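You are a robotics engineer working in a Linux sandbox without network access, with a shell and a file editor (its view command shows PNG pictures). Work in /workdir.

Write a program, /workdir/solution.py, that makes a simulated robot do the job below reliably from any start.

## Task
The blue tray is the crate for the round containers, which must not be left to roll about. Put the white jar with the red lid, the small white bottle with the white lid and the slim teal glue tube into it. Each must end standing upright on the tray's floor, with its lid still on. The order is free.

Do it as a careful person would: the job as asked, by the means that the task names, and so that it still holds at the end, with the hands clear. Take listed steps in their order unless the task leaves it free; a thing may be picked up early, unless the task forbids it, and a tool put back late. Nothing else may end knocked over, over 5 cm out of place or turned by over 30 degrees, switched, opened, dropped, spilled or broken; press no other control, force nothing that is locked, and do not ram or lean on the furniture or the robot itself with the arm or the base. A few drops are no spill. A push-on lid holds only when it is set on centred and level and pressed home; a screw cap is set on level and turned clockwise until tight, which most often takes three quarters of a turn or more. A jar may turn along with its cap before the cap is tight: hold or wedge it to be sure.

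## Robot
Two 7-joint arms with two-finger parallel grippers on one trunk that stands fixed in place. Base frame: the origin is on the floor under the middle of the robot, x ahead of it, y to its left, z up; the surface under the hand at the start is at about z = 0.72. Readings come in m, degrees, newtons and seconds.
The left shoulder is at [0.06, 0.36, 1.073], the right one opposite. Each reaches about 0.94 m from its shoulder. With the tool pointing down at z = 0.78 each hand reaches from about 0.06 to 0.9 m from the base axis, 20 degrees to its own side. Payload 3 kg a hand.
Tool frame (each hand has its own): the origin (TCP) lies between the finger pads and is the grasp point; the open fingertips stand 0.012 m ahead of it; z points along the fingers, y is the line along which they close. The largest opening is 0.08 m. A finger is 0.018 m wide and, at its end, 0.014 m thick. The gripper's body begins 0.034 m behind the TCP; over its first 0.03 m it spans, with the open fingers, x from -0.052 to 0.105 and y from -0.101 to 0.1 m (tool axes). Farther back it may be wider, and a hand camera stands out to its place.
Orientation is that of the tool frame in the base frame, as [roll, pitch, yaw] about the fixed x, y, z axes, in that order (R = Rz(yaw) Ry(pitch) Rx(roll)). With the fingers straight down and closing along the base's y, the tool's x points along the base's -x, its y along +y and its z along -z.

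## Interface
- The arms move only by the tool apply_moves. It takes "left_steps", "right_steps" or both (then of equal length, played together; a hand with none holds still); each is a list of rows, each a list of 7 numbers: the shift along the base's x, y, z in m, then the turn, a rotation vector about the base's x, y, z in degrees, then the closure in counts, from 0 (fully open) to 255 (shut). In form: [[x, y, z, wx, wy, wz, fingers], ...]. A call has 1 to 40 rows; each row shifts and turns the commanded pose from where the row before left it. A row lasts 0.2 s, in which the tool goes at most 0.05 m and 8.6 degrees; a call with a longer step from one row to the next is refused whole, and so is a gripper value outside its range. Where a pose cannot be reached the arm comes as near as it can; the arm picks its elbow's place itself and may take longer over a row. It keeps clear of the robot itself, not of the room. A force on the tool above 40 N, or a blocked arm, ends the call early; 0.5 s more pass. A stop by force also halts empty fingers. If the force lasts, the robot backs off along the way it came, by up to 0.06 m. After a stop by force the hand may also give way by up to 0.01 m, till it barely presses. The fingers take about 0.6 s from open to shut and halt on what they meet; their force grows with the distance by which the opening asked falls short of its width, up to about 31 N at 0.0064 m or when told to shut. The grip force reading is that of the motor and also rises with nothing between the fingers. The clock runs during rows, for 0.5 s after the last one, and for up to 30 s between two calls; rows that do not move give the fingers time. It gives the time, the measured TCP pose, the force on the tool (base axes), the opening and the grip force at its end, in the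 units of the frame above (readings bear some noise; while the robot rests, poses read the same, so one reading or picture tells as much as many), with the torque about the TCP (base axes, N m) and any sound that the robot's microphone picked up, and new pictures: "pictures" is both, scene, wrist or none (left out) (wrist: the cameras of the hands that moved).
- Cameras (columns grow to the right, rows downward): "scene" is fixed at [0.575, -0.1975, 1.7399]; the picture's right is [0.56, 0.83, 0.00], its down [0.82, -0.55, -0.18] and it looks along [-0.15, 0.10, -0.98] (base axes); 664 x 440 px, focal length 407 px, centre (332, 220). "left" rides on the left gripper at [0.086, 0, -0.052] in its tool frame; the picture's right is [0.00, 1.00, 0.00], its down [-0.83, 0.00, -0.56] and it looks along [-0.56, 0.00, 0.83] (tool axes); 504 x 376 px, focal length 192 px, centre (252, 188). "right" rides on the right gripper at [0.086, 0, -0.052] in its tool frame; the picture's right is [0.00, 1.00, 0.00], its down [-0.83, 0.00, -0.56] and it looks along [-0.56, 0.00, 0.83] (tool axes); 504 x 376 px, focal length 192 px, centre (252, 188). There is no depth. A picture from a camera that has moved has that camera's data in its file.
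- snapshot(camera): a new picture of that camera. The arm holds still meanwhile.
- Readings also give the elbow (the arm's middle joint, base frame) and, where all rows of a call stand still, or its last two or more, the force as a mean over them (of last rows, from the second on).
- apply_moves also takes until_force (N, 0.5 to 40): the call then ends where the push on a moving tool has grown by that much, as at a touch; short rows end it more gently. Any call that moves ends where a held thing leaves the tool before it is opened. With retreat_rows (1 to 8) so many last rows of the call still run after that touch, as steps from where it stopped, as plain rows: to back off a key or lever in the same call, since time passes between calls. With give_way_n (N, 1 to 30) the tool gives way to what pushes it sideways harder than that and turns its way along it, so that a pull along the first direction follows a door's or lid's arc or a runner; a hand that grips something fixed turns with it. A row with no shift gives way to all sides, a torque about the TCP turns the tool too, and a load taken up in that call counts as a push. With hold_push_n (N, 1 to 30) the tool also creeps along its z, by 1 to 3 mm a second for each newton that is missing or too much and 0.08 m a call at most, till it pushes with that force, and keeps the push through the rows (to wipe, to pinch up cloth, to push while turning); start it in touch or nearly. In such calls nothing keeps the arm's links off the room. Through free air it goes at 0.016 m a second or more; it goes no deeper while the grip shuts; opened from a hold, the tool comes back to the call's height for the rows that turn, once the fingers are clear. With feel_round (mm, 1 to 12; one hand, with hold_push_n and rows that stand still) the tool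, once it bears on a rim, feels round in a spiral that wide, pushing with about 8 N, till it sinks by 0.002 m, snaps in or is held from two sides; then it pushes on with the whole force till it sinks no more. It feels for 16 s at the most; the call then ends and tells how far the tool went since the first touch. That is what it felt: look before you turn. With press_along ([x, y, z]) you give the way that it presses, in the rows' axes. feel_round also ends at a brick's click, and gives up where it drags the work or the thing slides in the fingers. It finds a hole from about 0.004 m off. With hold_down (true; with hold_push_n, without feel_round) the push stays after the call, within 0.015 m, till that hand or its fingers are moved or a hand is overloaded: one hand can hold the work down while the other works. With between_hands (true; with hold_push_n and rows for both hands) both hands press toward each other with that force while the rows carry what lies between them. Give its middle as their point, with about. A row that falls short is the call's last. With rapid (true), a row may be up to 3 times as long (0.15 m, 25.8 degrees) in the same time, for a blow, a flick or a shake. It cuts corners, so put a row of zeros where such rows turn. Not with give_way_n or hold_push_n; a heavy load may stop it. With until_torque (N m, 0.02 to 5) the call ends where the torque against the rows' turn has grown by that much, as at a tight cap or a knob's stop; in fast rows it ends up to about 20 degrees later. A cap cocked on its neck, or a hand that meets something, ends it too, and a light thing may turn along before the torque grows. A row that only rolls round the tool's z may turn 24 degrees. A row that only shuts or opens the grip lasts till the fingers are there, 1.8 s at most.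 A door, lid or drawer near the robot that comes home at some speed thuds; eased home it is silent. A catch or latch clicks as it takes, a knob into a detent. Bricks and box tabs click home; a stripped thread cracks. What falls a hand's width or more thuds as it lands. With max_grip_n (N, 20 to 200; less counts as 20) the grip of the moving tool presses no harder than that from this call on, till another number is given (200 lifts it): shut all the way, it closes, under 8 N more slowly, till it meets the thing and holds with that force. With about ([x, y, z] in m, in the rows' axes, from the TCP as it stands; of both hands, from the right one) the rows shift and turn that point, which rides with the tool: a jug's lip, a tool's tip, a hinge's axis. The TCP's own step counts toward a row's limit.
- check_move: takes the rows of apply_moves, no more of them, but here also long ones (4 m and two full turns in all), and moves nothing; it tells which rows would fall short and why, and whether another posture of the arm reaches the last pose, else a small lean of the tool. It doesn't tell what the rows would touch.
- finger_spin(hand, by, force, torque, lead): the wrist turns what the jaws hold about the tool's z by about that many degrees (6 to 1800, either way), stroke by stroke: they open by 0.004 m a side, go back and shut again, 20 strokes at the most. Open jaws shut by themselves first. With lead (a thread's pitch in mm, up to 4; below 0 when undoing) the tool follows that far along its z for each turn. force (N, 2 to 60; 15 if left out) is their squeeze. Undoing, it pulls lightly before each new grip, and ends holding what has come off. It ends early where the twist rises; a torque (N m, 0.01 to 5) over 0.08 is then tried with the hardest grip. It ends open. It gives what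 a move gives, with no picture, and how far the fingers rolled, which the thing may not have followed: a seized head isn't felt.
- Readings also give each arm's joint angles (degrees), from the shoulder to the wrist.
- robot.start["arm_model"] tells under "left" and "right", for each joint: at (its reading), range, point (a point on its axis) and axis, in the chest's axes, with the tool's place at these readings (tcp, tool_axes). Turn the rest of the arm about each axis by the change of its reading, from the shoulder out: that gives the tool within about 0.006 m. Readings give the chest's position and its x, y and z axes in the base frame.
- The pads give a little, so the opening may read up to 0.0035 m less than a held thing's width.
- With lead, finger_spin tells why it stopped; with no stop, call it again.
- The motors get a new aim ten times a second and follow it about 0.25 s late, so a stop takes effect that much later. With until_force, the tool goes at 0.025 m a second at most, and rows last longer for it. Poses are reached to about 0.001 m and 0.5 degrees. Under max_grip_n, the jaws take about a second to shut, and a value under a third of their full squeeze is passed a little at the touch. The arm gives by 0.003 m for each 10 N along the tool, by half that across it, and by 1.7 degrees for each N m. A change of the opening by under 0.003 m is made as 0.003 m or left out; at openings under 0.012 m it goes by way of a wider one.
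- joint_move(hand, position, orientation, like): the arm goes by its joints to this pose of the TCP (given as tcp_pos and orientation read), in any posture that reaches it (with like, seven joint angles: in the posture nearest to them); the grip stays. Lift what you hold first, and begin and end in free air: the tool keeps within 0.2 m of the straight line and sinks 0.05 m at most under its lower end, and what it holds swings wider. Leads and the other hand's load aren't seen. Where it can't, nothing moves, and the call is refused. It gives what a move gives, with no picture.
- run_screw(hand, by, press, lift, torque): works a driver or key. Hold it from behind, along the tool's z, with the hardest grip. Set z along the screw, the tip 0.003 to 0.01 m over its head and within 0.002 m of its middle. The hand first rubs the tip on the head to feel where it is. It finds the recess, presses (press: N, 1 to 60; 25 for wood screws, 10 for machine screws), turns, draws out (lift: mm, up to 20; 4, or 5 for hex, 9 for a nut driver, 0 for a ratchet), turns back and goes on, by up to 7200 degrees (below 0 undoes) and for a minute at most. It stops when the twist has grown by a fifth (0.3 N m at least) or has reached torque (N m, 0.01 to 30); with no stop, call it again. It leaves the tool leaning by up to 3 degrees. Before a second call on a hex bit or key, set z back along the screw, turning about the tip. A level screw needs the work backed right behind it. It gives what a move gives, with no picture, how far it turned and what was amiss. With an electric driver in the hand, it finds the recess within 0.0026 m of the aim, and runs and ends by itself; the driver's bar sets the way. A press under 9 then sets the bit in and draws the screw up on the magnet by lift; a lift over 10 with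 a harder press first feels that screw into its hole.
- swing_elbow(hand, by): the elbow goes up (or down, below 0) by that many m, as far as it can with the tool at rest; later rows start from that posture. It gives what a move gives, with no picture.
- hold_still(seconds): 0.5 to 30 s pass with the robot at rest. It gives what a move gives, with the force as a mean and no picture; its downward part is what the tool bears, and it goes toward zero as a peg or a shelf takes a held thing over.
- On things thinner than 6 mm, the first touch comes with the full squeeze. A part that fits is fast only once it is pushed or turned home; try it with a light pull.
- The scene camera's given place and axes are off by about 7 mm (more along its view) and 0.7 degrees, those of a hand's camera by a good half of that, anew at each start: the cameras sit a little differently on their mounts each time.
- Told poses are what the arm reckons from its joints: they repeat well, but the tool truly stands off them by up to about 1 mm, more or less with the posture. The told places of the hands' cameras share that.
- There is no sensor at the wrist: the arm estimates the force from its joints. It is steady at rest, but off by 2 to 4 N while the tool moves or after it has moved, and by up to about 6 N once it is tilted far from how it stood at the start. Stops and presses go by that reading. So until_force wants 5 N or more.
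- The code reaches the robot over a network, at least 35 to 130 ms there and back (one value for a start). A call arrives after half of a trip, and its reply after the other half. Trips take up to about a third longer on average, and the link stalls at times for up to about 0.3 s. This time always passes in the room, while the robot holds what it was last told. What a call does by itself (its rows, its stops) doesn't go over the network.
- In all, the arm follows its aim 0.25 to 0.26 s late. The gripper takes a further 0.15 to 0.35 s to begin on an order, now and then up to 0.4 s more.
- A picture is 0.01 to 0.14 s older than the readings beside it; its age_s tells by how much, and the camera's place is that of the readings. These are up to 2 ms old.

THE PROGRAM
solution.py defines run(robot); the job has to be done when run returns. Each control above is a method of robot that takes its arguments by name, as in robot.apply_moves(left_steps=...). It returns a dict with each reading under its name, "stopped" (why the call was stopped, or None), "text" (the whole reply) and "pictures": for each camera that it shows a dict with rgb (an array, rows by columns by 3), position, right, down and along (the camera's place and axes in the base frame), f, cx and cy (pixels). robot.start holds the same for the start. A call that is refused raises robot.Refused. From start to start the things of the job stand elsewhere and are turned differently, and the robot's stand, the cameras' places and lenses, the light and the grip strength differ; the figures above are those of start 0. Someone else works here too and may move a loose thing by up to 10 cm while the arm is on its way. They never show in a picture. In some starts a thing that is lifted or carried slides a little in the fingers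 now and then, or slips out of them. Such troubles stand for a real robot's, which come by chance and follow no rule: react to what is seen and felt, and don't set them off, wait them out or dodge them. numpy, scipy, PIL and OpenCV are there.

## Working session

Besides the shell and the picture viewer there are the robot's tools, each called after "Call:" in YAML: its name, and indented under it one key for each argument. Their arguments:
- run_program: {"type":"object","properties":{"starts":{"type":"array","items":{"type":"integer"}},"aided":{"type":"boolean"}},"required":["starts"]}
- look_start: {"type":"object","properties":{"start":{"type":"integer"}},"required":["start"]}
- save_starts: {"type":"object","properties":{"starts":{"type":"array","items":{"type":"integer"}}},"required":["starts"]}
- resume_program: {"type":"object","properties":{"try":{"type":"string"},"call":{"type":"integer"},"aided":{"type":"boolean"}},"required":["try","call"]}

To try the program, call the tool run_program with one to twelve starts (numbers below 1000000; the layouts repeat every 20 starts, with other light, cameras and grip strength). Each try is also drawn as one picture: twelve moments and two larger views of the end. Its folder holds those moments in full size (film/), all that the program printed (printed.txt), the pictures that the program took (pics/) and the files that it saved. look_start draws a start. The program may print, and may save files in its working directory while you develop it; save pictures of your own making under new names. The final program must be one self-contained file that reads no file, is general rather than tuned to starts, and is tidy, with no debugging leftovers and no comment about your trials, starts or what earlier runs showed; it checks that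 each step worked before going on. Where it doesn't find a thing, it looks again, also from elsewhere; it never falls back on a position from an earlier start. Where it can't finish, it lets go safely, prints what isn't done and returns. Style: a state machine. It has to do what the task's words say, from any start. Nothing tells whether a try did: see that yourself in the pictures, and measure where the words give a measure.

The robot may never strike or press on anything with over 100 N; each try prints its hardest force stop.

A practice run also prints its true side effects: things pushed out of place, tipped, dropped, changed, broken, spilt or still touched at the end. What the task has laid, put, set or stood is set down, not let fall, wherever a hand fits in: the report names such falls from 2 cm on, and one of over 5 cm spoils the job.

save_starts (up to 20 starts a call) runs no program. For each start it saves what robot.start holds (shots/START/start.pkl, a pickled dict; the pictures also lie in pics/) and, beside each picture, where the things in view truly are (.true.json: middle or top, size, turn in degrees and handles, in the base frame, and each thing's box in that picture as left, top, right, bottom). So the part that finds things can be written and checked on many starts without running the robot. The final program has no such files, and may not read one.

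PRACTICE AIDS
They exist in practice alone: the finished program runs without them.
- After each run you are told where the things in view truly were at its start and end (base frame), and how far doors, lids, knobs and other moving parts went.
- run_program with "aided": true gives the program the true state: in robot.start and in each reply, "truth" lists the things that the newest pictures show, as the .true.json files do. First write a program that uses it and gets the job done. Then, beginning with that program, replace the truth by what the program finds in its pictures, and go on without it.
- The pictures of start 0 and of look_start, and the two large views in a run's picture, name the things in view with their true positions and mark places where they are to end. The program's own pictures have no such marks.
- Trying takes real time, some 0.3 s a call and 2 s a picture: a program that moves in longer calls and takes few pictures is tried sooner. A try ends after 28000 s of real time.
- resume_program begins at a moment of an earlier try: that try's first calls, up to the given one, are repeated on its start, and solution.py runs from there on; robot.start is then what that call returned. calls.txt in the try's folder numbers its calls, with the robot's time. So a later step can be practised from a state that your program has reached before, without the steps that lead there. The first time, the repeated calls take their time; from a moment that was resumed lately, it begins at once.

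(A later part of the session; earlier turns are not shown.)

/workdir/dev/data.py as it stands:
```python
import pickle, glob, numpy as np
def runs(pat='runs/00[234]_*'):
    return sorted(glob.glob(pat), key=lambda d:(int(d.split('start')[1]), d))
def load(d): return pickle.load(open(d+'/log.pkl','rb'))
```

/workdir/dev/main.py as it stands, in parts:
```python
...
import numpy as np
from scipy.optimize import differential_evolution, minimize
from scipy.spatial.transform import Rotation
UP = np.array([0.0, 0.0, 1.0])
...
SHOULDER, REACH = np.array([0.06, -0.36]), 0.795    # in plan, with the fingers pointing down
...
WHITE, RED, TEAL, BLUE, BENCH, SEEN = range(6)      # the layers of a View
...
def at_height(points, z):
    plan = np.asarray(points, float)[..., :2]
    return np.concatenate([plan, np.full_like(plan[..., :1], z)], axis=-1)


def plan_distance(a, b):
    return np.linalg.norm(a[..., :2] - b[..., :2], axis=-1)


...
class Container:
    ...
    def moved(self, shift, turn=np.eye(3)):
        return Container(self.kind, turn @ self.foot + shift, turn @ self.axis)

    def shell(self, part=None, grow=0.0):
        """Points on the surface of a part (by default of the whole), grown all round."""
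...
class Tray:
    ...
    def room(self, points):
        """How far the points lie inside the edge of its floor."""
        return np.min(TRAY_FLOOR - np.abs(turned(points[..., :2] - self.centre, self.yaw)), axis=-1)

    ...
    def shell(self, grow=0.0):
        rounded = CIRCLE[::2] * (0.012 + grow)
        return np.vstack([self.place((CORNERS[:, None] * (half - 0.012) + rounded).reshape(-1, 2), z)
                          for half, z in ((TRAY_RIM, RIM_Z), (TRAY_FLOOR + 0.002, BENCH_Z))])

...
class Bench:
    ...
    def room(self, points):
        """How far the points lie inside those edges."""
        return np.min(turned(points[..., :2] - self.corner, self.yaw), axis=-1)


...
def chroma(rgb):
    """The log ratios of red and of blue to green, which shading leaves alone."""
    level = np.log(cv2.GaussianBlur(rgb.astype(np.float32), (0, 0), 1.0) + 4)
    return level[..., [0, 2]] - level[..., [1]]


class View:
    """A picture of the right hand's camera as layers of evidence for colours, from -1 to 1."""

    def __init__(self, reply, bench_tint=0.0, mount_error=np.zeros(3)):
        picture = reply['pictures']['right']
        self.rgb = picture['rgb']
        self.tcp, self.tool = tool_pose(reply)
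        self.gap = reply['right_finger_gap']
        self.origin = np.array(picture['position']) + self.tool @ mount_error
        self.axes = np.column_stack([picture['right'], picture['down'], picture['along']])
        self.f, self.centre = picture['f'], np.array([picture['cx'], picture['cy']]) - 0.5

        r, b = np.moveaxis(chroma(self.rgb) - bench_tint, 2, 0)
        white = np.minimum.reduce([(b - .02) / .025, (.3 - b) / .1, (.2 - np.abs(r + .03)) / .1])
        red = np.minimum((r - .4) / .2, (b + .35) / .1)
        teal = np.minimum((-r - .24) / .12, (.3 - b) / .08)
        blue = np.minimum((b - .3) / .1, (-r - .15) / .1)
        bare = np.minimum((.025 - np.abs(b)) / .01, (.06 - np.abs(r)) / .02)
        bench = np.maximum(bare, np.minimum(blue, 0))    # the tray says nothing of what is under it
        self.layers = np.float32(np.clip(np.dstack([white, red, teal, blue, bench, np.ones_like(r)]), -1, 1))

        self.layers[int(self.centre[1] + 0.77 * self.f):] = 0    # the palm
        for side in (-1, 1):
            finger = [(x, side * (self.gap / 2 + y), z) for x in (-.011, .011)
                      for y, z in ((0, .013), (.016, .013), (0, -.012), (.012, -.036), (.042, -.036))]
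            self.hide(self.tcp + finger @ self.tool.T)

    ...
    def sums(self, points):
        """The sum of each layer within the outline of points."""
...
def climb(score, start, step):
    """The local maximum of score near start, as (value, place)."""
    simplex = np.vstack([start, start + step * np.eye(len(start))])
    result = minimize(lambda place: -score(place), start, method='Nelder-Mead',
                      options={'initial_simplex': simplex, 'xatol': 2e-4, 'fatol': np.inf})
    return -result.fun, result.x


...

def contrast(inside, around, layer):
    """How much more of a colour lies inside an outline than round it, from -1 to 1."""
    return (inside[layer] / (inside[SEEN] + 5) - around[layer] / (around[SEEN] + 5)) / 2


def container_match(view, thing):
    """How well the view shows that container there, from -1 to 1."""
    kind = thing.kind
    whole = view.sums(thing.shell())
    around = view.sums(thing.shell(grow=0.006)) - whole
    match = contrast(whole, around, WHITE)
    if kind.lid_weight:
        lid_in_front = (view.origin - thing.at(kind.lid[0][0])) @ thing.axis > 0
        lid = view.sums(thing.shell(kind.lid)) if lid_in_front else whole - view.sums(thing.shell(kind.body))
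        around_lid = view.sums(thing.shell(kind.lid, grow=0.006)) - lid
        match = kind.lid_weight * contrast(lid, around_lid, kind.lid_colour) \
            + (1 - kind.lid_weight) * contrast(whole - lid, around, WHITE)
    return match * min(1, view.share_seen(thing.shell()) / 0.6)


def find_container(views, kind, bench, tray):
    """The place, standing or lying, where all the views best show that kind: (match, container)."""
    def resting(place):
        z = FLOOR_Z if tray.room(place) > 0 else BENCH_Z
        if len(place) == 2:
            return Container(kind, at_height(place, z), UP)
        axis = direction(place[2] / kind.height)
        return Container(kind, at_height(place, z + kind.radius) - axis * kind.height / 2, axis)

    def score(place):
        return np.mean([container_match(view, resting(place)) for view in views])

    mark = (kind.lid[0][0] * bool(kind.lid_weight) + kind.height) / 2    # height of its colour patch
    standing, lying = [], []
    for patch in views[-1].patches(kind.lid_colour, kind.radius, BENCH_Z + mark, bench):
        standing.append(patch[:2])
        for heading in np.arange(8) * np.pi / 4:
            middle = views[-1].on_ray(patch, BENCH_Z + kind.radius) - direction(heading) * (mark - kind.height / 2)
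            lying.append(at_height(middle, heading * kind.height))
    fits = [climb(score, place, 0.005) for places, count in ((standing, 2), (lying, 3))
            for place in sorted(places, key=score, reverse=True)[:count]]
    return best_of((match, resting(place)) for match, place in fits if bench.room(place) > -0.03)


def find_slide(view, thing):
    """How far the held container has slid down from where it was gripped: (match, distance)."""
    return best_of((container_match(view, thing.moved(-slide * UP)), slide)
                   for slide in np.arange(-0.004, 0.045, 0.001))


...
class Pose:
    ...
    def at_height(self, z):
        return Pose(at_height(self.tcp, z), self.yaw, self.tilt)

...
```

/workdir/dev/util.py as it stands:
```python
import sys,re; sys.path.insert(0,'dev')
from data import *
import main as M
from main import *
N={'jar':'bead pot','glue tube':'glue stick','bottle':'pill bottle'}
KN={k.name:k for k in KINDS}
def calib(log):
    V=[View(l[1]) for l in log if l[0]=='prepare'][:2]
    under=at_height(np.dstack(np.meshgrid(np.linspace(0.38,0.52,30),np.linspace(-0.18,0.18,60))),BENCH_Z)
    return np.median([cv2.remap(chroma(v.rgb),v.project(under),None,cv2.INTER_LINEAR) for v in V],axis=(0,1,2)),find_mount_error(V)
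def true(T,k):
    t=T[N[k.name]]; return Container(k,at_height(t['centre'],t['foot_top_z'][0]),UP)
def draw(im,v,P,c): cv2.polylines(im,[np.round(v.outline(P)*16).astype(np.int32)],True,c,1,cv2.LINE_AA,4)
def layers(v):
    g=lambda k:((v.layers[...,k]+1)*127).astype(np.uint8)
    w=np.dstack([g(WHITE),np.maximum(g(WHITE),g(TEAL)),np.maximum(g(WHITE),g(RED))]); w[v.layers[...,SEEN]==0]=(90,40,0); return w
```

Call:
run_program:
  starts: [24,21,22,23,25,26,27,28]
  aided: true

```text
start 24: the program ran to its end; ended at 168 s after 103 calls; force stops 0; side effects: none; picture: runs/007_start24/film.png
truly, at the start (base frame, m): bead pot middle [0.431, 0.137, 0.754], turned -90.0 degrees; sorting tray top [0.591, -0.176, 0.724], turned 171.0 degrees; pill bottle middle [0.431, -0.013, 0.745], turned -90.0 degrees; glue stick middle [0.405, 0.033, 0.768], turned -85.0 degrees; clip box middle [0.605, 0.228, 0.733], turned -10.0 degrees; long toy block middle [0.63, 0.31, 0.735], turned -65.0 degrees; kitchen scale middle [0.7, 0.085, 0.729], turned -90.0 degrees; checker board middle [0.775, 0.3, 0.725], turned -86.0 degrees; bead pot lid middle [0.431, 0.137, 0.785], turned -90.0 degrees; kitchen scale tare button middle [0.614, 0.03, 0.739], slid to -0.0 (shut 0.0, open 0.002); sorting tray middle [0.591, -0.176, 0.74], turned 171.0 degrees; SCAN button middle [0.922, 0.23, 0.771], slid to -0.0 (shut 0.0, open 0.002); pill bottle lid middle [0.431, -0.013, 0.767], turned -90.0 degrees; CAL button middle [0.922, 0.18, 0.771], slid to -0.0 (shut 0.0, open 0.002); CLR button middle [0.922, 0.13, 0.771], slid to -0.0 (shut 0.0, open 0.002)
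truly, at the end (base frame, m): bead pot middle [0.619, -0.217, 0.758], turned -90.0 degrees; sorting tray top [0.591, -0.176, 0.724], turned 171.0 degrees; pill bottle middle [0.553, -0.234, 0.749], turned -31.0 degrees; glue stick middle [0.548, -0.091, 0.772], turned -162.0 degrees; pill bottle lid middle [0.553, -0.234, 0.771], turned -31.0 degrees; bead pot lid middle [0.619, -0.217, 0.789], turned -90.0 degrees; sorting tray middle [0.591, -0.176, 0.74], turned 171.0 degrees
truly, parts that move: kitchen scale tare button slides from 0 (shut) to 2 (open) mm: -0 at the start, -0 to -0 on the way, -0 at the end; SCAN button slides from 0 (shut) to 2 (open) mm: -0 at the start, -0 to -0 on the way, -0 at the end; CAL button slides from 0 (shut) to 2 (open) mm: -0 at the start, -0 to -0 on the way, -0 at the end; CLR button slides from 0 (shut) to 2 (open) mm: -0 at the start, -0 to -0 on the way, -0 at the end
Done: all three containers stand in the tray.

start 21: the program ran to its end; ended at 162 s after 103 calls; force stops 0; side effects: none; picture: runs/007_start21/film.png
truly, at the start (base frame, m): bead pot middle [0.381, 0.087, 0.754], turned -90.0 degrees; sorting tray top [0.625, -0.203, 0.724], turned -99.0 degrees; pill bottle middle [0.381, -0.063, 0.745], turned -90.0 degrees; glue stick middle [0.447, -0.004, 0.768], turned -18.0 degrees; bead pot lid middle [0.381, 0.087, 0.785], turned -90.0 degrees; pill bottle lid middle [0.381, -0.063, 0.767], turned -90.0 degrees; kitchen scale tare button middle [0.564, -0.02, 0.739], slid to -0.0 (shut 0.0, open 0.002); clip box middle [0.555, 0.178, 0.733], turned -10.0 degrees; kitchen scale middle [0.65, 0.035, 0.729], turned -90.0 degrees; long toy block middle [0.58, 0.26, 0.735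], turned -65.0 degrees; sorting tray middle [0.625, -0.203, 0.74], turned -99.0 degrees; checker board middle [0.725, 0.25, 0.725], turned -86.0 degrees
truly, at the end (base frame, m): bead pot middle [0.675, -0.21, 0.758], turned -43.0 degrees; sorting tray top [0.625, -0.203, 0.724], turned -99.0 degrees; pill bottle middle [0.55, -0.189, 0.749], turned -143.0 degrees; glue stick middle [0.595, -0.23, 0.772], turned -30.0 degrees; pill bottle lid middle [0.55, -0.189, 0.771], turned -143.0 degrees; bead pot lid middle [0.675, -0.21, 0.789], turned -43.0 degrees; sorting tray middle [0.625, -0.203, 0.74], turned -99.0 degrees; kitchen scale tare button middle [0.564, -0.02, 0.739], slid to -0.0 (shut 0.0, open 0.002)
truly, parts that move: kitchen scale tare button slides from 0 (shut) to 2 (open) mm: -0 at the start, -0 to -0 on the way, -0 at the end; console power switch turns from -22 (shut) to 22 (open) degrees: -22 at the start, -22 to -22 on the way, -22 at the end; CLR button slides from 0 (shut) to 2 (open) mm: -0 at the start, -0 to -0 on the way, -0 at the end; CAL button slides from 0 (shut) to 2 (open) mm: -0 at the start, -0 to -0 on the way, -0 at the end; SCAN button slides from 0 (shut) to 2 (open) mm: -0 at the start, -0 to -0 on the way, -0 at the end
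Done: all three containers stand in the tray.

start 22: the program ran to its end; ended at 167 s after 104 calls; force stops 0; side effects: none; picture: runs/007_start22/film.png
truly, at the start (base frame, m): bead pot middle [0.481, 0.187, 0.754], turned -90.0 degrees; sorting tray top [0.67, -0.123, 0.724], turned -164.0 degrees; pill bottle middle [0.481, 0.037, 0.745], turned -90.0 degrees; glue stick middle [0.538, 0.068, 0.768], turned -43.0 degrees; bead pot lid middle [0.481, 0.187, 0.785], turned -90.0 degrees; pill bottle lid middle [0.481, 0.037, 0.767], turned -90.0 degrees; sorting tray middle [0.67, -0.123, 0.74], turned -164.0 degrees; clip box middle [0.655, 0.278, 0.733], turned -10.0 degrees; kitchen scale tare button middle [0.664, 0.08, 0.739], slid to -0.0 (shut 0.0, open 0.002); long toy block middle [0.68, 0.36, 0.735], turned -65.0 degrees; kitchen scale middle [0.75, 0.135, 0.729], turned -90.0 degrees
truly, at the end (base frame, m): bead pot middle [0.661, -0.176, 0.758], turned -116.0 degrees; sorting tray top [0.67, -0.123, 0.724], turned -164.0 degrees; pill bottle middle [0.62, -0.109, 0.749], turned -135.0 degrees; glue stick middle [0.697, -0.037, 0.772], turned -65.0 degrees; bead pot lid middle [0.661, -0.176, 0.789], turned -116.0 degrees; pill bottle lid middle [0.62, -0.109, 0.771], turned -135.0 degrees
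truly, parts that move: kitchen scale tare button slides from 0 (shut) to 2 (open) mm: -0 at the start, -0 to -0 on the way, -0 at the end; console power switch turns from -22 (shut) to 22 (open) degrees: -22 at the start, -22 to -22 on the way, -22 at the end; CLR button slides from 0 (shut) to 2 (open) mm: -0 at the start, -0 to -0 on the way, -0 at the end; CAL button slides from 0 (shut) to 2 (open) mm: -0 at the start, -0 to -0 on the way, -0 at the end
Done: all three containers stand in the tray.

start 23: the program ran to its end; ended at 178 s after 105 calls; force stops 0; side effects: none; picture: runs/007_start23/film.png
truly, at the start (base frame, m): bead pot middle [0.481, 0.087, 0.754], turned -90.0 degrees; sorting tray top [0.805, -0.244, 0.724], turned -88.0 degrees; pill bottle middle [0.481, -0.063, 0.745], turned -90.0 degrees; glue stick middle [0.577, -0.118, 0.768], turned -13.0 degrees; bead pot lid middle [0.481, 0.087, 0.785], turned -90.0 degrees; pill bottle lid middle [0.481, -0.063, 0.767], turned -90.0 degrees; kitchen scale tare button middle [0.664, -0.02, 0.739], slid to -0.0 (shut 0.0, open 0.002); clip box middle [0.655, 0.178, 0.733], turned -10.0 degrees; kitchen scale middle [0.75, 0.035, 0.729], turned -90.0 degrees; long toy block middle [0.68, 0.26, 0.735], turned -65.0 degrees; sorting tray middle [0.805, -0.244, 0.74], turned -88.0 degrees; checker board middle [0.825, 0.25, 0.725], turned -86.0 degrees
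truly, at the end (base frame, m): bead pot middle [0.836, -0.241, 0.758], turned -93.0 degrees; sorting tray top [0.805, -0.244, 0.724], turned -88.0 degrees; pill bottle middle [0.736, -0.253, 0.749], turned -65.0 degrees; glue stick middle [0.724, -0.193, 0.772], turned -61.0 degrees; pill bottle lid middle [0.736, -0.253, 0.771], turned -65.0 degrees
truly, parts that move: kitchen scale tare button slides from 0 (shut) to 2 (open) mm: -0 at the start, -0 to -0 on the way, -0 at the end; CLR button slides from 0 (shut) to 2 (open) mm: -0 at the start, -0 to -0 on the way, -0 at the end; CAL button slides from 0 (shut) to 2 (open) mm: -0 at the start, -0 to -0 on the way, -0 at the end; console power switch turns from -22 (shut) to 22 (open) degrees: -22 at the start, -22 to -22 on the way, -22 at the end; SCAN button slides from 0 (shut) to 2 (open) mm: -0 at the start, -0 to -0 on the way, -0 at the end
Done: all three containers stand in the tray.

start 25: the program ran to its end; ended at 168 s after 105 calls; force stops 0; side effects: none; picture: runs/007_start25/film.png
truly, at the start (base frame, m): bead pot middle [0.431, 0.137, 0.754], turned -90.0 degrees; sorting tray top [0.786, -0.153, 0.724], turned 175.0 degrees; pill bottle middle [0.431, -0.013, 0.745], turned -90.0 degrees; glue stick middle [0.348, -0.135, 0.768], turned 120.0 degrees; clip box middle [0.605, 0.228, 0.733], turned -10.0 degrees; long toy block middle [0.63, 0.31, 0.735], turned -65.0 degrees; bead pot lid middle [0.431, 0.137, 0.785], turned -90.0 degrees; kitchen scale middle [0.7, 0.085, 0.729], turned -90.0 degrees; kitchen scale tare button middle [0.614, 0.03, 0.739], slid to -0.0 (shut 0.0, open 0.002); checker board middle [0.775, 0.3, 0.725], turned -86.0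 degrees; pill bottle lid middle [0.431, -0.013, 0.767], turned -90.0 degrees; sorting tray middle [0.786, -0.153, 0.74], turned 175.0 degrees; SCAN button middle [0.922, 0.23, 0.771], slid to -0.0 (shut 0.0, open 0.002); CAL button middle [0.922, 0.18, 0.771], slid to -0.0 (shut 0.0, open 0.002); CLR button middle [0.922, 0.13, 0.771], slid to -0.0 (shut 0.0, open 0.002); console power switch middle [0.931, 0.055, 0.792], turned to -22.0 degrees (shut -22.0, open 22.0)
truly, at the end (base frame, m): bead pot middle [0.758, -0.196, 0.758], turned -66.0 degrees; sorting tray top [0.786, -0.153, 0.724], turned 175.0 degrees; pill bottle middle [0.803, -0.128, 0.749], turned -138.0 degrees; glue stick middle [0.747, -0.08, 0.772], turned 78.0 degrees
truly, parts that move: kitchen scale tare button slides from 0 (shut) to 2 (open) mm: -0 at the start, -0 to -0 on the way, -0 at the end; SCAN button slides from 0 (shut) to 2 (open) mm: -0 at the start, -0 to -0 on the way, -0 at the end; CAL button slides from 0 (shut) to 2 (open) mm: -0 at the start, -0 to -0 on the way, -0 at the end; CLR button slides from 0 (shut) to 2 (open) mm: -0 at the start, -0 to -0 on the way, -0 at the end; console power switch turns from -22 (shut) to 22 (open) degrees: -22 at the start, -22 to -22 on the way, -22 at the end
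Done: all three containers stand in the tray.

start 26: the program ran to its end; ended at 171 s after 104 calls; force stops 0; side effects: none; picture: runs/007_start26/film.png
truly, at the start (base frame, m): bead pot middle [0.481, 0.137, 0.754], turned -90.0 degrees; sorting tray top [0.769, -0.175, 0.724], turned -73.0 degrees; pill bottle middle [0.481, -0.013, 0.745], turned -90.0 degrees; glue stick middle [0.448, -0.248, 0.768], turned 67.0 degrees; bead pot lid middle [0.481, 0.137, 0.785], turned -90.0 degrees; clip box middle [0.655, 0.228, 0.733], turned -10.0 degrees; long toy block middle [0.68, 0.31, 0.735], turned -65.0 degrees; kitchen scale tare button middle [0.664, 0.03, 0.739], slid to -0.0 (shut 0.0, open 0.002); pill bottle lid middle [0.481, -0.013, 0.767], turned -90.0 degrees; kitchen scale middle [0.75, 0.085, 0.729], turned -90.0 degrees; checker board middle [0.825, 0.3, 0.725], turned -86.0 degrees; CAL button middle [0.972, 0.18, 0.771], slid to -0.0 (shut 0.0, open 0.002); SCAN button middle [0.972, 0.23, 0.771], slid to -0.0 (shut 0.0, open 0.002); CLR button middle [0.972, 0.13, 0.771], slid to -0.0 (shut 0.0, open 0.002)
truly, at the end (base frame, m): bead pot middle [0.813, -0.16, 0.758], turned -90.0 degrees; sorting tray top [0.769, -0.175, 0.724], turned -73.0 degrees; pill bottle middle [0.701, -0.199, 0.749], turned -74.0 degrees; glue stick middle [0.741, -0.148, 0.772], turned 91.0 degrees; pill bottle lid middle [0.701, -0.199, 0.771], turned -74.0 degrees
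truly, parts that move: kitchen scale tare button slides from 0 (shut) to 2 (open) mm: -0 at the start, -0 to -0 on the way, -0 at the end; CAL button slides from 0 (shut) to 2 (open) mm: -0 at the start, -0 to -0 on the way, -0 at the end; SCAN button slides from 0 (shut) to 2 (open) mm: -0 at the start, -0 to -0 on the way, -0 at the end; CLR button slides from 0 (shut) to 2 (open) mm: -0 at the start, -0 to -0 on the way, -0 at the end; console power switch turns from -22 (shut) to 22 (open) degrees: -22 at the start, -22 to -22 on the way, -22 at the end
Done: all three containers stand in the tray.

start 27: the program ran to its end; ended at 172 s after 104 calls; force stops 0; side effects: none; picture: runs/007_start27/film.png
truly, at the start (base frame, m): bead pot middle [0.481, 0.187, 0.754], turned -90.0 degrees; sorting tray top [0.805, -0.129, 0.724], turned -95.0 degrees; pill bottle middle [0.481, 0.037, 0.745], turned -90.0 degrees; glue stick middle [0.386, -0.167, 0.768], turned -124.0 degrees; kitchen scale tare button middle [0.664, 0.08, 0.739], slid to -0.0 (shut 0.0, open 0.002); bead pot lid middle [0.481, 0.187, 0.785], turned -90.0 degrees; kitchen scale middle [0.75, 0.135, 0.729], turned -90.0 degrees; clip box middle [0.655, 0.278, 0.733], turned -10.0 degrees; pill bottle lid middle [0.481, 0.037, 0.767], turned -90.0 degrees; long toy block middle [0.68, 0.36, 0.735], turned -65.0 degrees; checker board middle [0.825, 0.35, 0.725], turned -86.0 degrees; CLR button middle [0.972, 0.18, 0.771], slid to -0.0 (shut 0.0, open 0.002); CAL button middle [0.972, 0.23, 0.771], slid to -0.0 (shut 0.0, open 0.002); sorting tray middle [0.805, -0.129, 0.74], turned -95.0 degrees; SCAN button middle [0.972, 0.28, 0.771], slid to -0.0 (shut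 0.0, open 0.002)
truly, at the end (base frame, m): bead pot middle [0.778, -0.096, 0.758], turned -166.0 degrees; sorting tray top [0.805, -0.129, 0.724], turned -95.0 degrees; pill bottle middle [0.806, -0.174, 0.749], turned -63.0 degrees; glue stick middle [0.727, -0.169, 0.772], turned -87.0 degrees
truly, parts that move: kitchen scale tare button slides from 0 (shut) to 2 (open) mm: -0 at the start, -0 to -0 on the way, -0 at the end; CLR button slides from 0 (shut) to 2 (open) mm: -0 at the start, -0 to -0 on the way, -0 at the end; CAL button slides from 0 (shut) to 2 (open) mm: -0 at the start, -0 to -0 on the way, -0 at the end; SCAN button slides from 0 (shut) to 2 (open) mm: -0 at the start, -0 to -0 on the way, -0 at the end; console power switch turns from -22 (shut) to 22 (open) degrees: -22 at the start, -22 to -22 on the way, -22 at the end
Done: all three containers stand in the tray.

start 28: the program ran to its end; ended at 444 s after 277 calls; force stops 0; side effects: none; picture: runs/007_start28/film.png
truly, at the start (base frame, m): bead pot middle [0.431, 0.087, 0.754], turned -90.0 degrees; sorting tray top [0.685, -0.205, 0.724], turned -89.0 degrees; pill bottle middle [0.431, -0.063, 0.745], turned -90.0 degrees; glue stick middle [0.384, -0.045, 0.768], turned 158.0 degrees; bead pot lid middle [0.431, 0.087, 0.785], turned -90.0 degrees; pill bottle lid middle [0.431, -0.063, 0.767], turned -90.0 degrees; kitchen scale tare button middle [0.614, -0.02, 0.739], slid to -0.0 (shut 0.0, open 0.002); clip box middle [0.605, 0.178, 0.733], turned -10.0 degrees; sorting tray middle [0.685, -0.205, 0.74], turned -89.0 degrees; kitchen scale middle [0.7, 0.035, 0.729], turned -90.0 degrees; long toy block middle [0.63, 0.26,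 0.735], turned -65.0 degrees
truly, at the end (base frame, m): bead pot middle [0.625, -0.213, 0.758], turned -71.0 degrees; sorting tray top [0.685, -0.205, 0.724], turned -89.0 degrees; pill bottle middle [0.689, -0.161, 0.749], turned 137.0 degrees; glue stick middle [0.743, -0.246, 0.772], turned 174.0 degrees; bead pot lid middle [0.625, -0.213, 0.789], turned -71.0 degrees; pill bottle lid middle [0.689, -0.161, 0.771], turned 137.0 degrees; sorting tray middle [0.685, -0.205, 0.74], turned -89.0 degrees
truly, parts that move: kitchen scale tare button slides from 0 (shut) to 2 (open) mm: -0 at the start, -0 to -0 on the way, -0 at the end; console power switch turns from -22 (shut) to 22 (open) degrees: -22 at the start, -22 to -22 on the way, -22 at the end; CLR button slides from 0 (shut) to 2 (open) mm: -0 at the start, -0 to -0 on the way, -0 at the end; CAL button slides from 0 (shut) to 2 (open) mm: -0 at the start, -0 to -0 on the way, -0 at the end; SCAN button slides from 0 (shut) to 2 (open) mm: -0 at the start, -0 to -0 on the way, -0 at the end
grasp was interrupted: the bottle is not between the fingers
grasp was interrupted: the bottle is not between the fingers
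grasp was interrupted: the bottle is not between the fingers
grasp was interrupted: the bottle is not between the fingers
grasp was interrupted: the bottle is not between the fingers
grasp was interrupted: the bottle is not between the fingers
grasp was interrupted: the bottle is not between the fingers
grasp was interrupted: the bottle is not between the fingers
grasp was interrupted: the bottle is not between the fingers
Done: all three containers stand in the tray.
```

```bash
cd /workdir; cat > dev/stat.py <<'E'
import sys,re,glob,collections,numpy as np
D=collections.defaultdict(list)
N={'jar':'bead','glue tube':'glue','bottle':'pill'}
for d in sorted(sum([glob.glob(p) for p in sys.argv[1:]],[])):
    st='';T={};ev=[];tcp=None
    for l in open(d+'/out.txt'):
        if l[0].isupper(): st=l.strip(); continue
        if 'truth' in l: T={n:(c,t) for n,c,t in eval(l.split('truth')[1])}
        m=re.search(r' t [\d.]+ (\[.*?\])',l)
        if m: tcp=eval(m[1])
        if 'heard' in l or 'left the tool' in l or 'limit' in l: ev.append(st+': '+l.split(']')[-2][-60:].strip()+l.split(']')[-1][:70].strip())
        if '!!' in l: ev.append(st+l.rstrip()[:70])
        m=re.match(r'\s+contain (.*?) (-?[\d.]+) \(array\((\[.*?\])\), array\((\[.*?\])\)',l)
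        if m and float(m[2])>0.3:
            k=m[1]; f=np.array(eval(m[3])); a=np.array(eval(m[4]))
            if N[k] in T:
                h={'jar':.035,'glue tube':.048,'bottle':.026}[k]; e=(f+a*h)[:2]-T[N[k]][0][:2]
                ok=np.linalg.norm(e)<.02 and (a[2]>.9)==(T[N[k]][1]<20)
                s=st.split()[0]+('*' if st.lower().endswith(k) and st.startswith('APP') else '')
                D[(k,s,'ok' if ok else 'FALSE')].append((float(m[2]),*e*1000))
                if not ok and float(m[2])>.55: ev.append(f'false {k} {m[2]} in {st} {f} {a}')
        m=re.match(r'\s+slide (.*?) (-?[\d.]+) (-?[\d.]+)',l)
        if m:
            D[(m[1],'slide','')].append((float(m[2]),float(m[3])*1000,0))
            if float(m[3])>.004: ev.append(f'{st} slide {m[3]} m {m[2]}')
        m=re.match(r'\s+spotcheck (\w+) (-?[\d.]+) (-?[\d.]+) (\[.*\]) (-?[\d.]+) (\d+)',l)
        if m:
            D[('spot',m[1],'')].append((float(m[2]),(float(m[3])-float(m[2]))*100,float(m[5])*100))
            if m[1]!='True': ev.append(l.strip())
    if ev: print(d[5:],[f'{e} x{c}' if c>1 else e for e,c in collections.Counter(ev).items()])
for k in sorted(D):
    a=np.array(D[k]); print(k,len(a),'match',np.percentile(a[:,0],[0,10,50,100]).round(2),'mean',a[:,1:].mean(0).round(1),'min',a[:,1:].min(0).round(1),'max',a[:,1:].max(0).round(1))
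E
mv dev/stat.py dev/stats.py; python3 dev/stats.py 'runs/007*'; python3 - <<'E'
exec(open('dev/util.py').read())
import glob
A=[];B=[]
for d in sorted(glob.glob('runs/007*')):
    log=load(d); c=calib(log); o=[]
    for i,(tag,rep,T) in enumerate(log):
        if tag.startswith('grasp'):
            k=KN[tag[6:]]; v=View(rep,*c); t=true(T,k)
            m,sh=climb(lambda d: container_match(v,t.moved(at_height(d,0))),np.zeros(2),.004); o.append((k.name[0],round(float(m),2),np.round(sh*1000).tolist()))
            if k.name=='bottle' and len([x for x in o if x[0]=='b'])==1:
                im=v.rgb[...,::-1].copy(); w=layers(v)
                for x in (im,w): draw(x,v,t.shell(),(0,200,255)); draw(x,v,t.moved(at_height(sh,0)).shell(),(255,0,255))
                A.append(im[150:376,160:344]); B.append(w[150:376,160:344])
    print(d,c[0].round(3),(c[1]*1000).round(1),o[:5])
cv2.imwrite('dev/a.png',np.vstack([np.hstack(A),np.hstack(B)]))
E
```

```text
007_start21 ['LIFT BOTTLE slide 0.006 m 0.68', 'CARRY BOTTLE slide 0.009 m 0.94', 'SET_DOWN BOTTLE slide 0.008 m 0.94', 'LIFT GLUE TUBE slide 0.005 m 0.83']
007_start22 ['LIFT BOTTLE slide 0.006 m 0.72', 'CARRY BOTTLE slide 0.007 m 0.86', 'SET_DOWN BOTTLE slide 0.008 m 0.98']
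007_start23 ['CARRY BOTTLE slide 0.009 m 0.76', 'SET_DOWN BOTTLE slide 0.005 m 0.96']
007_start25 ['false jar 0.67 in APPROACH BOTTLE [0.475 0.307 0.75 ] [-0.01 -1.    0.  ]', 'LIFT GLUE TUBE slide 0.032 m 0.87', 'LIFT GLUE TUBE slide 0.031 m 0.85', 'CARRY GLUE TUBE slide 0.031 m 0.85', 'SET_DOWN GLUE TUBE slide 0.031 m 0.9']
007_start26 ['false glue tube 0.56 in SURVEY JAR [1.0311 0.2648 0.7323] [0.8 0.6 0. ]', 'false jar 3.36 in APPROACH BOTTLE [0.617  0.2307 0.75  ] [0.7  0.71 0.  ]', 'LIFT BOTTLE slide 0.007 m 0.89', 'LIFT BOTTLE slide 0.006 m 0.9', 'CARRY BOTTLE slide 0.007 m 0.88']
007_start27 ['false jar 6.09 in APPROACH BOTTLE [0.522  0.3387 0.75  ] [ 0.05 -1.    0.  ]', 'LIFT BOTTLE slide 0.007 m 0.66', 'CARRY BOTTLE slide 0.006 m 0.94', 'false bottle 0.63 in APPROACH JAR [ 0.8177 -0.1895  0.7425] [-0.76  0.65  0.  ]', 'false bottle 0.64 in APPROACH GLUE TUBE [ 0.7748 -0.0724  0.7425] [-0.4  -0.92  0.  ]']
007_start28 ['false jar 16.64 in APPROACH BOTTLE [0.448 0.224 0.75 ] [ 0.09 -1.    0.  ]', 'GRASP BOTTLE  !! the bottle is not between the fingers x9', 'false jar 16.9 in APPROACH BOTTLE [0.447  0.2286 0.75  ] [ 0.05 -1.    0.  ]', 'false jar 16.69 in APPROACH BOTTLE [0.4507 0.2283 0.75  ] [ 0.03 -1.    0.  ]', 'false jar 4.9 in APPROACH BOTTLE [0.4544 0.2334 0.75  ] [-0. -1.  0.]', 'false jar 16.03 in APPROACH BOTTLE [0.4514 0.2253 0.75  ] [ 0.06 -1.    0.  ]', 'false jar 1.35 in APPROACH BOTTLE [0.4504 0.2233 0.75  ] [ 0.08 -1.    0.  ]', 'false jar 32.51 in APPROACH BOTTLE [0.4515 0.2337 0.75  ] [ 0.06 -1.    0.  ]', 'false jar 3.89 in APPROACH BOTTLE [0.4426 0.2063 0.75  ] [ 0.12 -0.99  0.  ]', 'false jar 3.62 in APPROACH BOTTLE [0.4572 0.2356 0.75  ] [ 0. -1.  0.]', 'false jar 9.04 in APPROACH BOTTLE [0.4573 0.2344 0.75  ] [-0. -1.  0.]', 'LIFT BOTTLE slide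 0.009 m 0.72', 'LIFT BOTTLE slide 0.008 m 0.76', 'CARRY BOTTLE slide 0.006 m 0.87', 'SET_DOWN BOTTLE slide 0.009 m 0.91']
('bottle', 'APPROACH', 'FALSE') 9 match [0.46 0.48 0.53 0.64] mean [ 46.7 196.5] min [-70.9 -67.7] max [305.9 480.1]
('bottle', 'APPROACH', 'ok') 7 match [0.58 0.62 0.77 0.86] mean [ 3.9 -3.2] min [-0.3 -8.3] max [18.6  1.1]
('bottle', 'APPROACH*', 'ok') 34 match [0.75 0.77 0.83 0.87] mean [1.1 0.7] min [-0.9 -1.6] max [2.3 1.9]
('bottle', 'SURVEY', 'FALSE') 66 match [0.39 0.43 0.45 0.52] mean [102.6 118.1] min [-200.1   32.6] max [364.8 370.2]
('bottle', 'SURVEY', 'ok') 41 match [0.66 0.68 0.74 0.86] mean [0.5 0.1] min [-4.9 -1.8] max [3.7 5.2]
('bottle', 'slide', '') 27 match [0.6  0.68 0.87 0.98] mean [4.5 0. ] min [-2.  0.] max [9. 0.]
('glue tube', 'APPROACH', 'ok') 6 match [0.69 0.7  0.73 0.87] mean [ 1.6 -2.4] min [-0.5 -6.3] max [3.7 0.2]
('glue tube', 'APPROACH*', 'ok') 16 match [0.71 0.75 0.81 0.84] mean [-0.2  0.2] min [-1.8 -0.5] max [1.2 1.5]
('glue tube', 'SURVEY', 'FALSE') 18 match [0.31 0.35 0.44 0.56] mean [564.  409.5] min [388.7 227.1] max [724.3 570.3]
('glue tube', 'SURVEY', 'ok') 79 match [0.34 0.35 0.64 0.89] mean [ 1.5 -0.7] min [-4.3 -4.1] max [10.7  4.6]
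('glue tube', 'slide', '') 25 match [0.76 0.81 0.9  1.  ] mean [6.2 0. ] min [-1.  0.] max [32.  0.]
('jar', 'APPROACH', 'FALSE') 15 match [ 0.34  0.47  4.9  32.51] mean [-10.  171.9] min [-171.5   84.7] max [ 43.6 449.6]
('jar', 'APPROACH', 'ok') 6 match [0.63 0.64 0.74 0.8 ] mean [0.9 1.7] min [-2.2 -2.9] max [7. 4.]
('jar', 'APPROACH*', 'ok') 16 match [0.78 0.8  0.84 0.85] mean [-1.1  0.1] min [-2.7 -0.8] max [0.2 2.2]
('jar', 'SURVEY', 'FALSE') 1 match [0.31 0.31 0.31 0.31] mean [-118.7  506. ] min [-118.7  506. ] max [-118.7  506. ]
('jar', 'SURVEY', 'ok') 79 match [0.35 0.36 0.72 0.88] mean [-0.1  0.5] min [-5.5 -6.9] max [6.3 5.3]
('jar', 'slide', '') 25 match [0.75 0.83 0.9  0.96] mean [-0.4  0. ] min [-2.  0.] max [3. 0.]
('spot', 'True', '') 24 match [0.79 0.85 0.92 0.98] mean [  3.5 100. ] min [  0. 100.] max [ 14. 100.]
runs/007_start21 [ 0.025 -0.137] [ 3.6 -1.4  2.4] [('j', 0.82, [-1.0, 1.0]), ('b', 0.45, [1.0, 2.0]), ('g', 0.8, [-1.0, -0.0])]
runs/007_start22 [-0.042 -0.096] [ 1.5 -2.   2.5] [('g', 0.78, [0.0, 0.0]), ('b', 0.47, [-0.0, 0.0]), ('j', 0.81, [-3.0, -0.0])]
runs/007_start23 [ 0.015 -0.092] [-2.4  2.4  2.8] [('j', 0.82, [-1.0, 1.0]), ('b', 0.75, [1.0, 1.0]), ('g', 0.82, [-1.0, 1.0])]
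runs/007_start24 [ 0.043 -0.112] [ 4.7  4.9 -6.5] [('g', 0.72, [-1.0, 4.0]), ('b', 0.64, [-0.0, 0.0]), ('j', 0.8, [-1.0, 0.0])]
runs/007_start25 [ 0.027 -0.123] [ 4.6  0.5 -4.7] [('b', 0.63, [-2.0, -1.0]), ('j', 0.83, [-0.0, 0.0]), ('g', 0.87, [0.0, 0.0])]
runs/007_start26 [ 0.035 -0.111] [-4.1  2.4  8.5] [('j', 0.82, [-1.0, -0.0]), ('b', 0.67, [-1.0, 0.0]), ('g', 0.75, [-1.0, -0.0])]
runs/007_start27 [ 0.003 -0.121] [5.7 1.5 0.3] [('b', 0.52, [-1.0, -0.0]), ('j', 0.86, [-1.0, -0.0]), ('g', 0.88, [-1.0, -0.0])]
runs/007_start28 [ 0.036 -0.15 ] [ 0.7 -2.8  6. ] [('g', 0.83, [2.0, 0.0]), ('b', 0.25, [-1.0, 1.0]), ('b', 0.26, [-1.0, 3.0]), ('b', 0.22, [-1.0, 3.0]), ('b', 0.28, [-2.0, 4.0])]
```

View /workdir/dev/a.png

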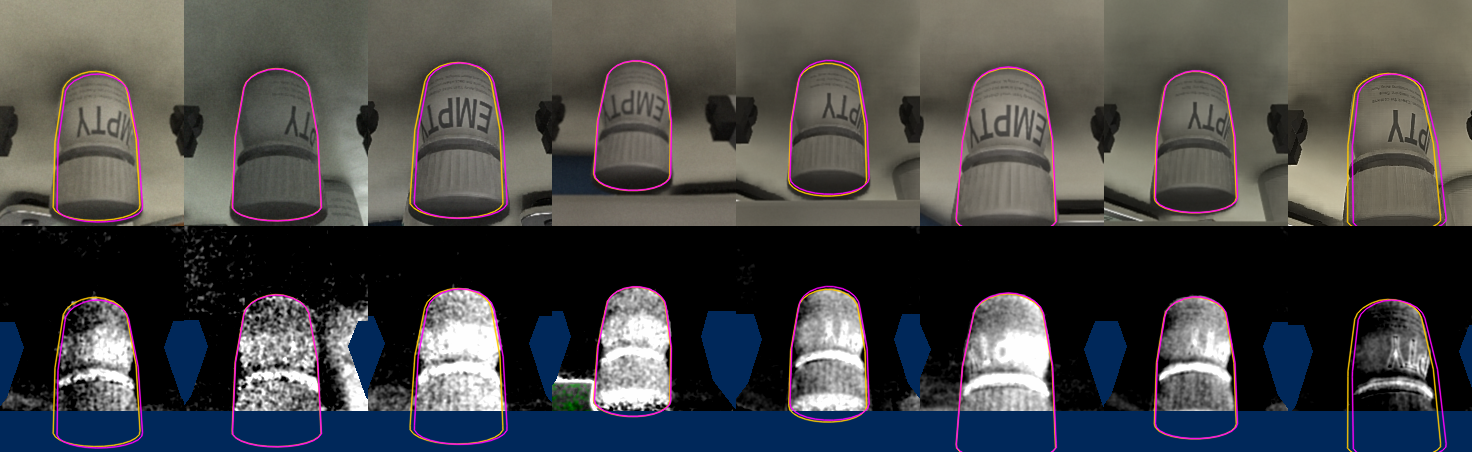

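```bash
cd /workdir; cat > dev/ed.py <<'E'
class Ed:
    def __init__(s,f): s.f=f; s.s=open(f).read()
    def between(s,a,b,new):
        i=s.s.index(a); j=s.s.index(b,i); s.s=s.s[:i]+new+s.s[j:]
    def rep(s,a,b):
        assert s.s.count(a)==1,(a,s.s.count(a)); s.s=s.s.replace(a,b)
    def save(s): open(s.f,'w').write(s.s)
E
python3 - <<'E'
import sys; sys.path.insert(0,'dev')
from ed import Ed
e=Ed('dev/main.py')
e.rep("from scipy.optimize","from scipy.ndimage import percentile_filter\nfrom scipy.optimize")
e.rep('''class View:
''','''def bounce_tint(r, b):
    """How much yellower the bench makes its own shade, as a smooth field of blue chroma."""
    shade = np.where((np.abs(r) < 0.08) & (np.abs(b) < 0.08), b, 0)
    coarse = np.minimum(cv2.resize(shade, None, fx=1 / 8, fy=1 / 8, interpolation=cv2.INTER_AREA), 0)
    return cv2.resize(cv2.GaussianBlur(percentile_filter(coarse, 20, 17), (0, 0), 2), b.shape[::-1])


class View:
''')
e.rep('''        white = np.minimum.reduce([(b - .02) / .025,''','''        b = b - bounce_tint(r, b)
        white = np.minimum.reduce([(b - .024) / .025,''')
e.between('def contrast(','def container_match','''def contrast(inside, around, layer):
    """How much more of a colour lies inside an outline than round it, from -1 to 1."""
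    least = 5 + 0.1 * abs(inside[SEEN] + around[SEEN])
    within, without = (np.clip(sums[layer] / max(sums[SEEN], least), -1, 1) for sums in (inside, around))
    return (within - without) / 2


''')
e.rep("for match, place in fits if bench.room(place) > -0.03)","for match, place in fits\n                   if bench.room(place) > -0.03 and plan_distance(place, SHOULDER) < REACH + 0.15)")
e.save()
E
cat > dev/t4.py <<'E'
exec(open('dev/util.py').read())
import glob,collections
A=[];B=[];D=collections.defaultdict(list)
for d in sorted(sum([glob.glob(p) for p in sys.argv[1:]],[])):
    log=load(d); c=calib(log); n=0
    for i,(tag,rep,T) in enumerate(log):
        st=tag.split()[0]
        if st in('grasp','lift','carry','set_down'):
            k=KN[tag[len(st)+1:]]; v=View(rep,*c); t=true(T,k)
            if st=='grasp':
                m,sh=climb(lambda d: container_match(v,t.moved(at_height(d,0))),np.zeros(2),.004); D[st,k.name].append((m,*sh*1000))
                if k.name=='bottle' and n==0:
                    n=1; im=v.rgb[...,::-1].copy(); w=layers(v)
                    for x in (im,w): draw(x,v,t.shell(),(0,200,255)); draw(x,v,t.moved(at_height(sh,0)).shell(),(255,0,255))
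                    A.append(im[150:376,160:344]); B.append(w[150:376,160:344])
            else:
                m,s=find_slide(v,t.moved(.01*UP)); D[st,k.name].append((m,s*1000-10,0))
for k in sorted(D):
    a=np.array(D[k]); print(k,len(a),'match',np.percentile(a[:,0],[0,10,50,100]).round(2),'mean',a[:,1:].mean(0).round(1),'min',a[:,1:].min(0).round(1),'max',a[:,1:].max(0).round(1))
cv2.imwrite('dev/a.png',np.vstack([np.hstack(A[:8]),np.hstack(B[:8])]))
E
python3 dev/t4.py 'runs/007*'
```

```text
('carry', 'bottle') 8 match [0.64 0.74 0.84 0.93] mean [2.6 0. ] min [-2.  0.] max [8. 0.]
('carry', 'glue tube') 8 match [0.83 0.84 0.86 0.96] mean [0.3 0. ] min [-1.  0.] max [4. 0.]
('carry', 'jar') 8 match [0.78 0.82 0.84 0.88] mean [1.1 0. ] min [-1.  0.] max [4. 0.]
('grasp', 'bottle') 17 match [0.52 0.54 0.64 0.77] mean [-1.2 -1.1] min [-3.6 -2.1] max [-0.3  1.6]
('grasp', 'glue tube') 8 match [0.74 0.77 0.87 0.9 ] mean [-0.2  0.3] min [-1.3 -0.3] max [1.2 1.9]
('grasp', 'jar') 8 match [0.77 0.8  0.84 0.86] mean [-1.2  0.3] min [-3.2 -0.3] max [-0.4  1.4]
('lift', 'bottle') 11 match [0.49 0.7  0.77 0.86] mean [3.1 0. ] min [1. 0.] max [7. 0.]
('lift', 'glue tube') 9 match [0.81 0.81 0.87 0.9 ] mean [0.1 0. ] min [-1.  0.] max [2. 0.]
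('lift', 'jar') 9 match [0.79 0.8  0.84 0.87] mean [0.2 0. ] min [-2.  0.] max [3. 0.]
('set_down', 'bottle') 8 match [0.86 0.89 0.94 0.98] mean [0. 0.] min [-2.  0.] max [3. 0.]
('set_down', 'glue tube') 8 match [0.9  0.9  0.92 0.95] mean [0.6 0. ] min [-1.  0.] max [3. 0.]
('set_down', 'jar') 8 match [0.73 0.81 0.86 0.91] mean [0.4 0. ] min [-1.  0.] max [3. 0.]
```

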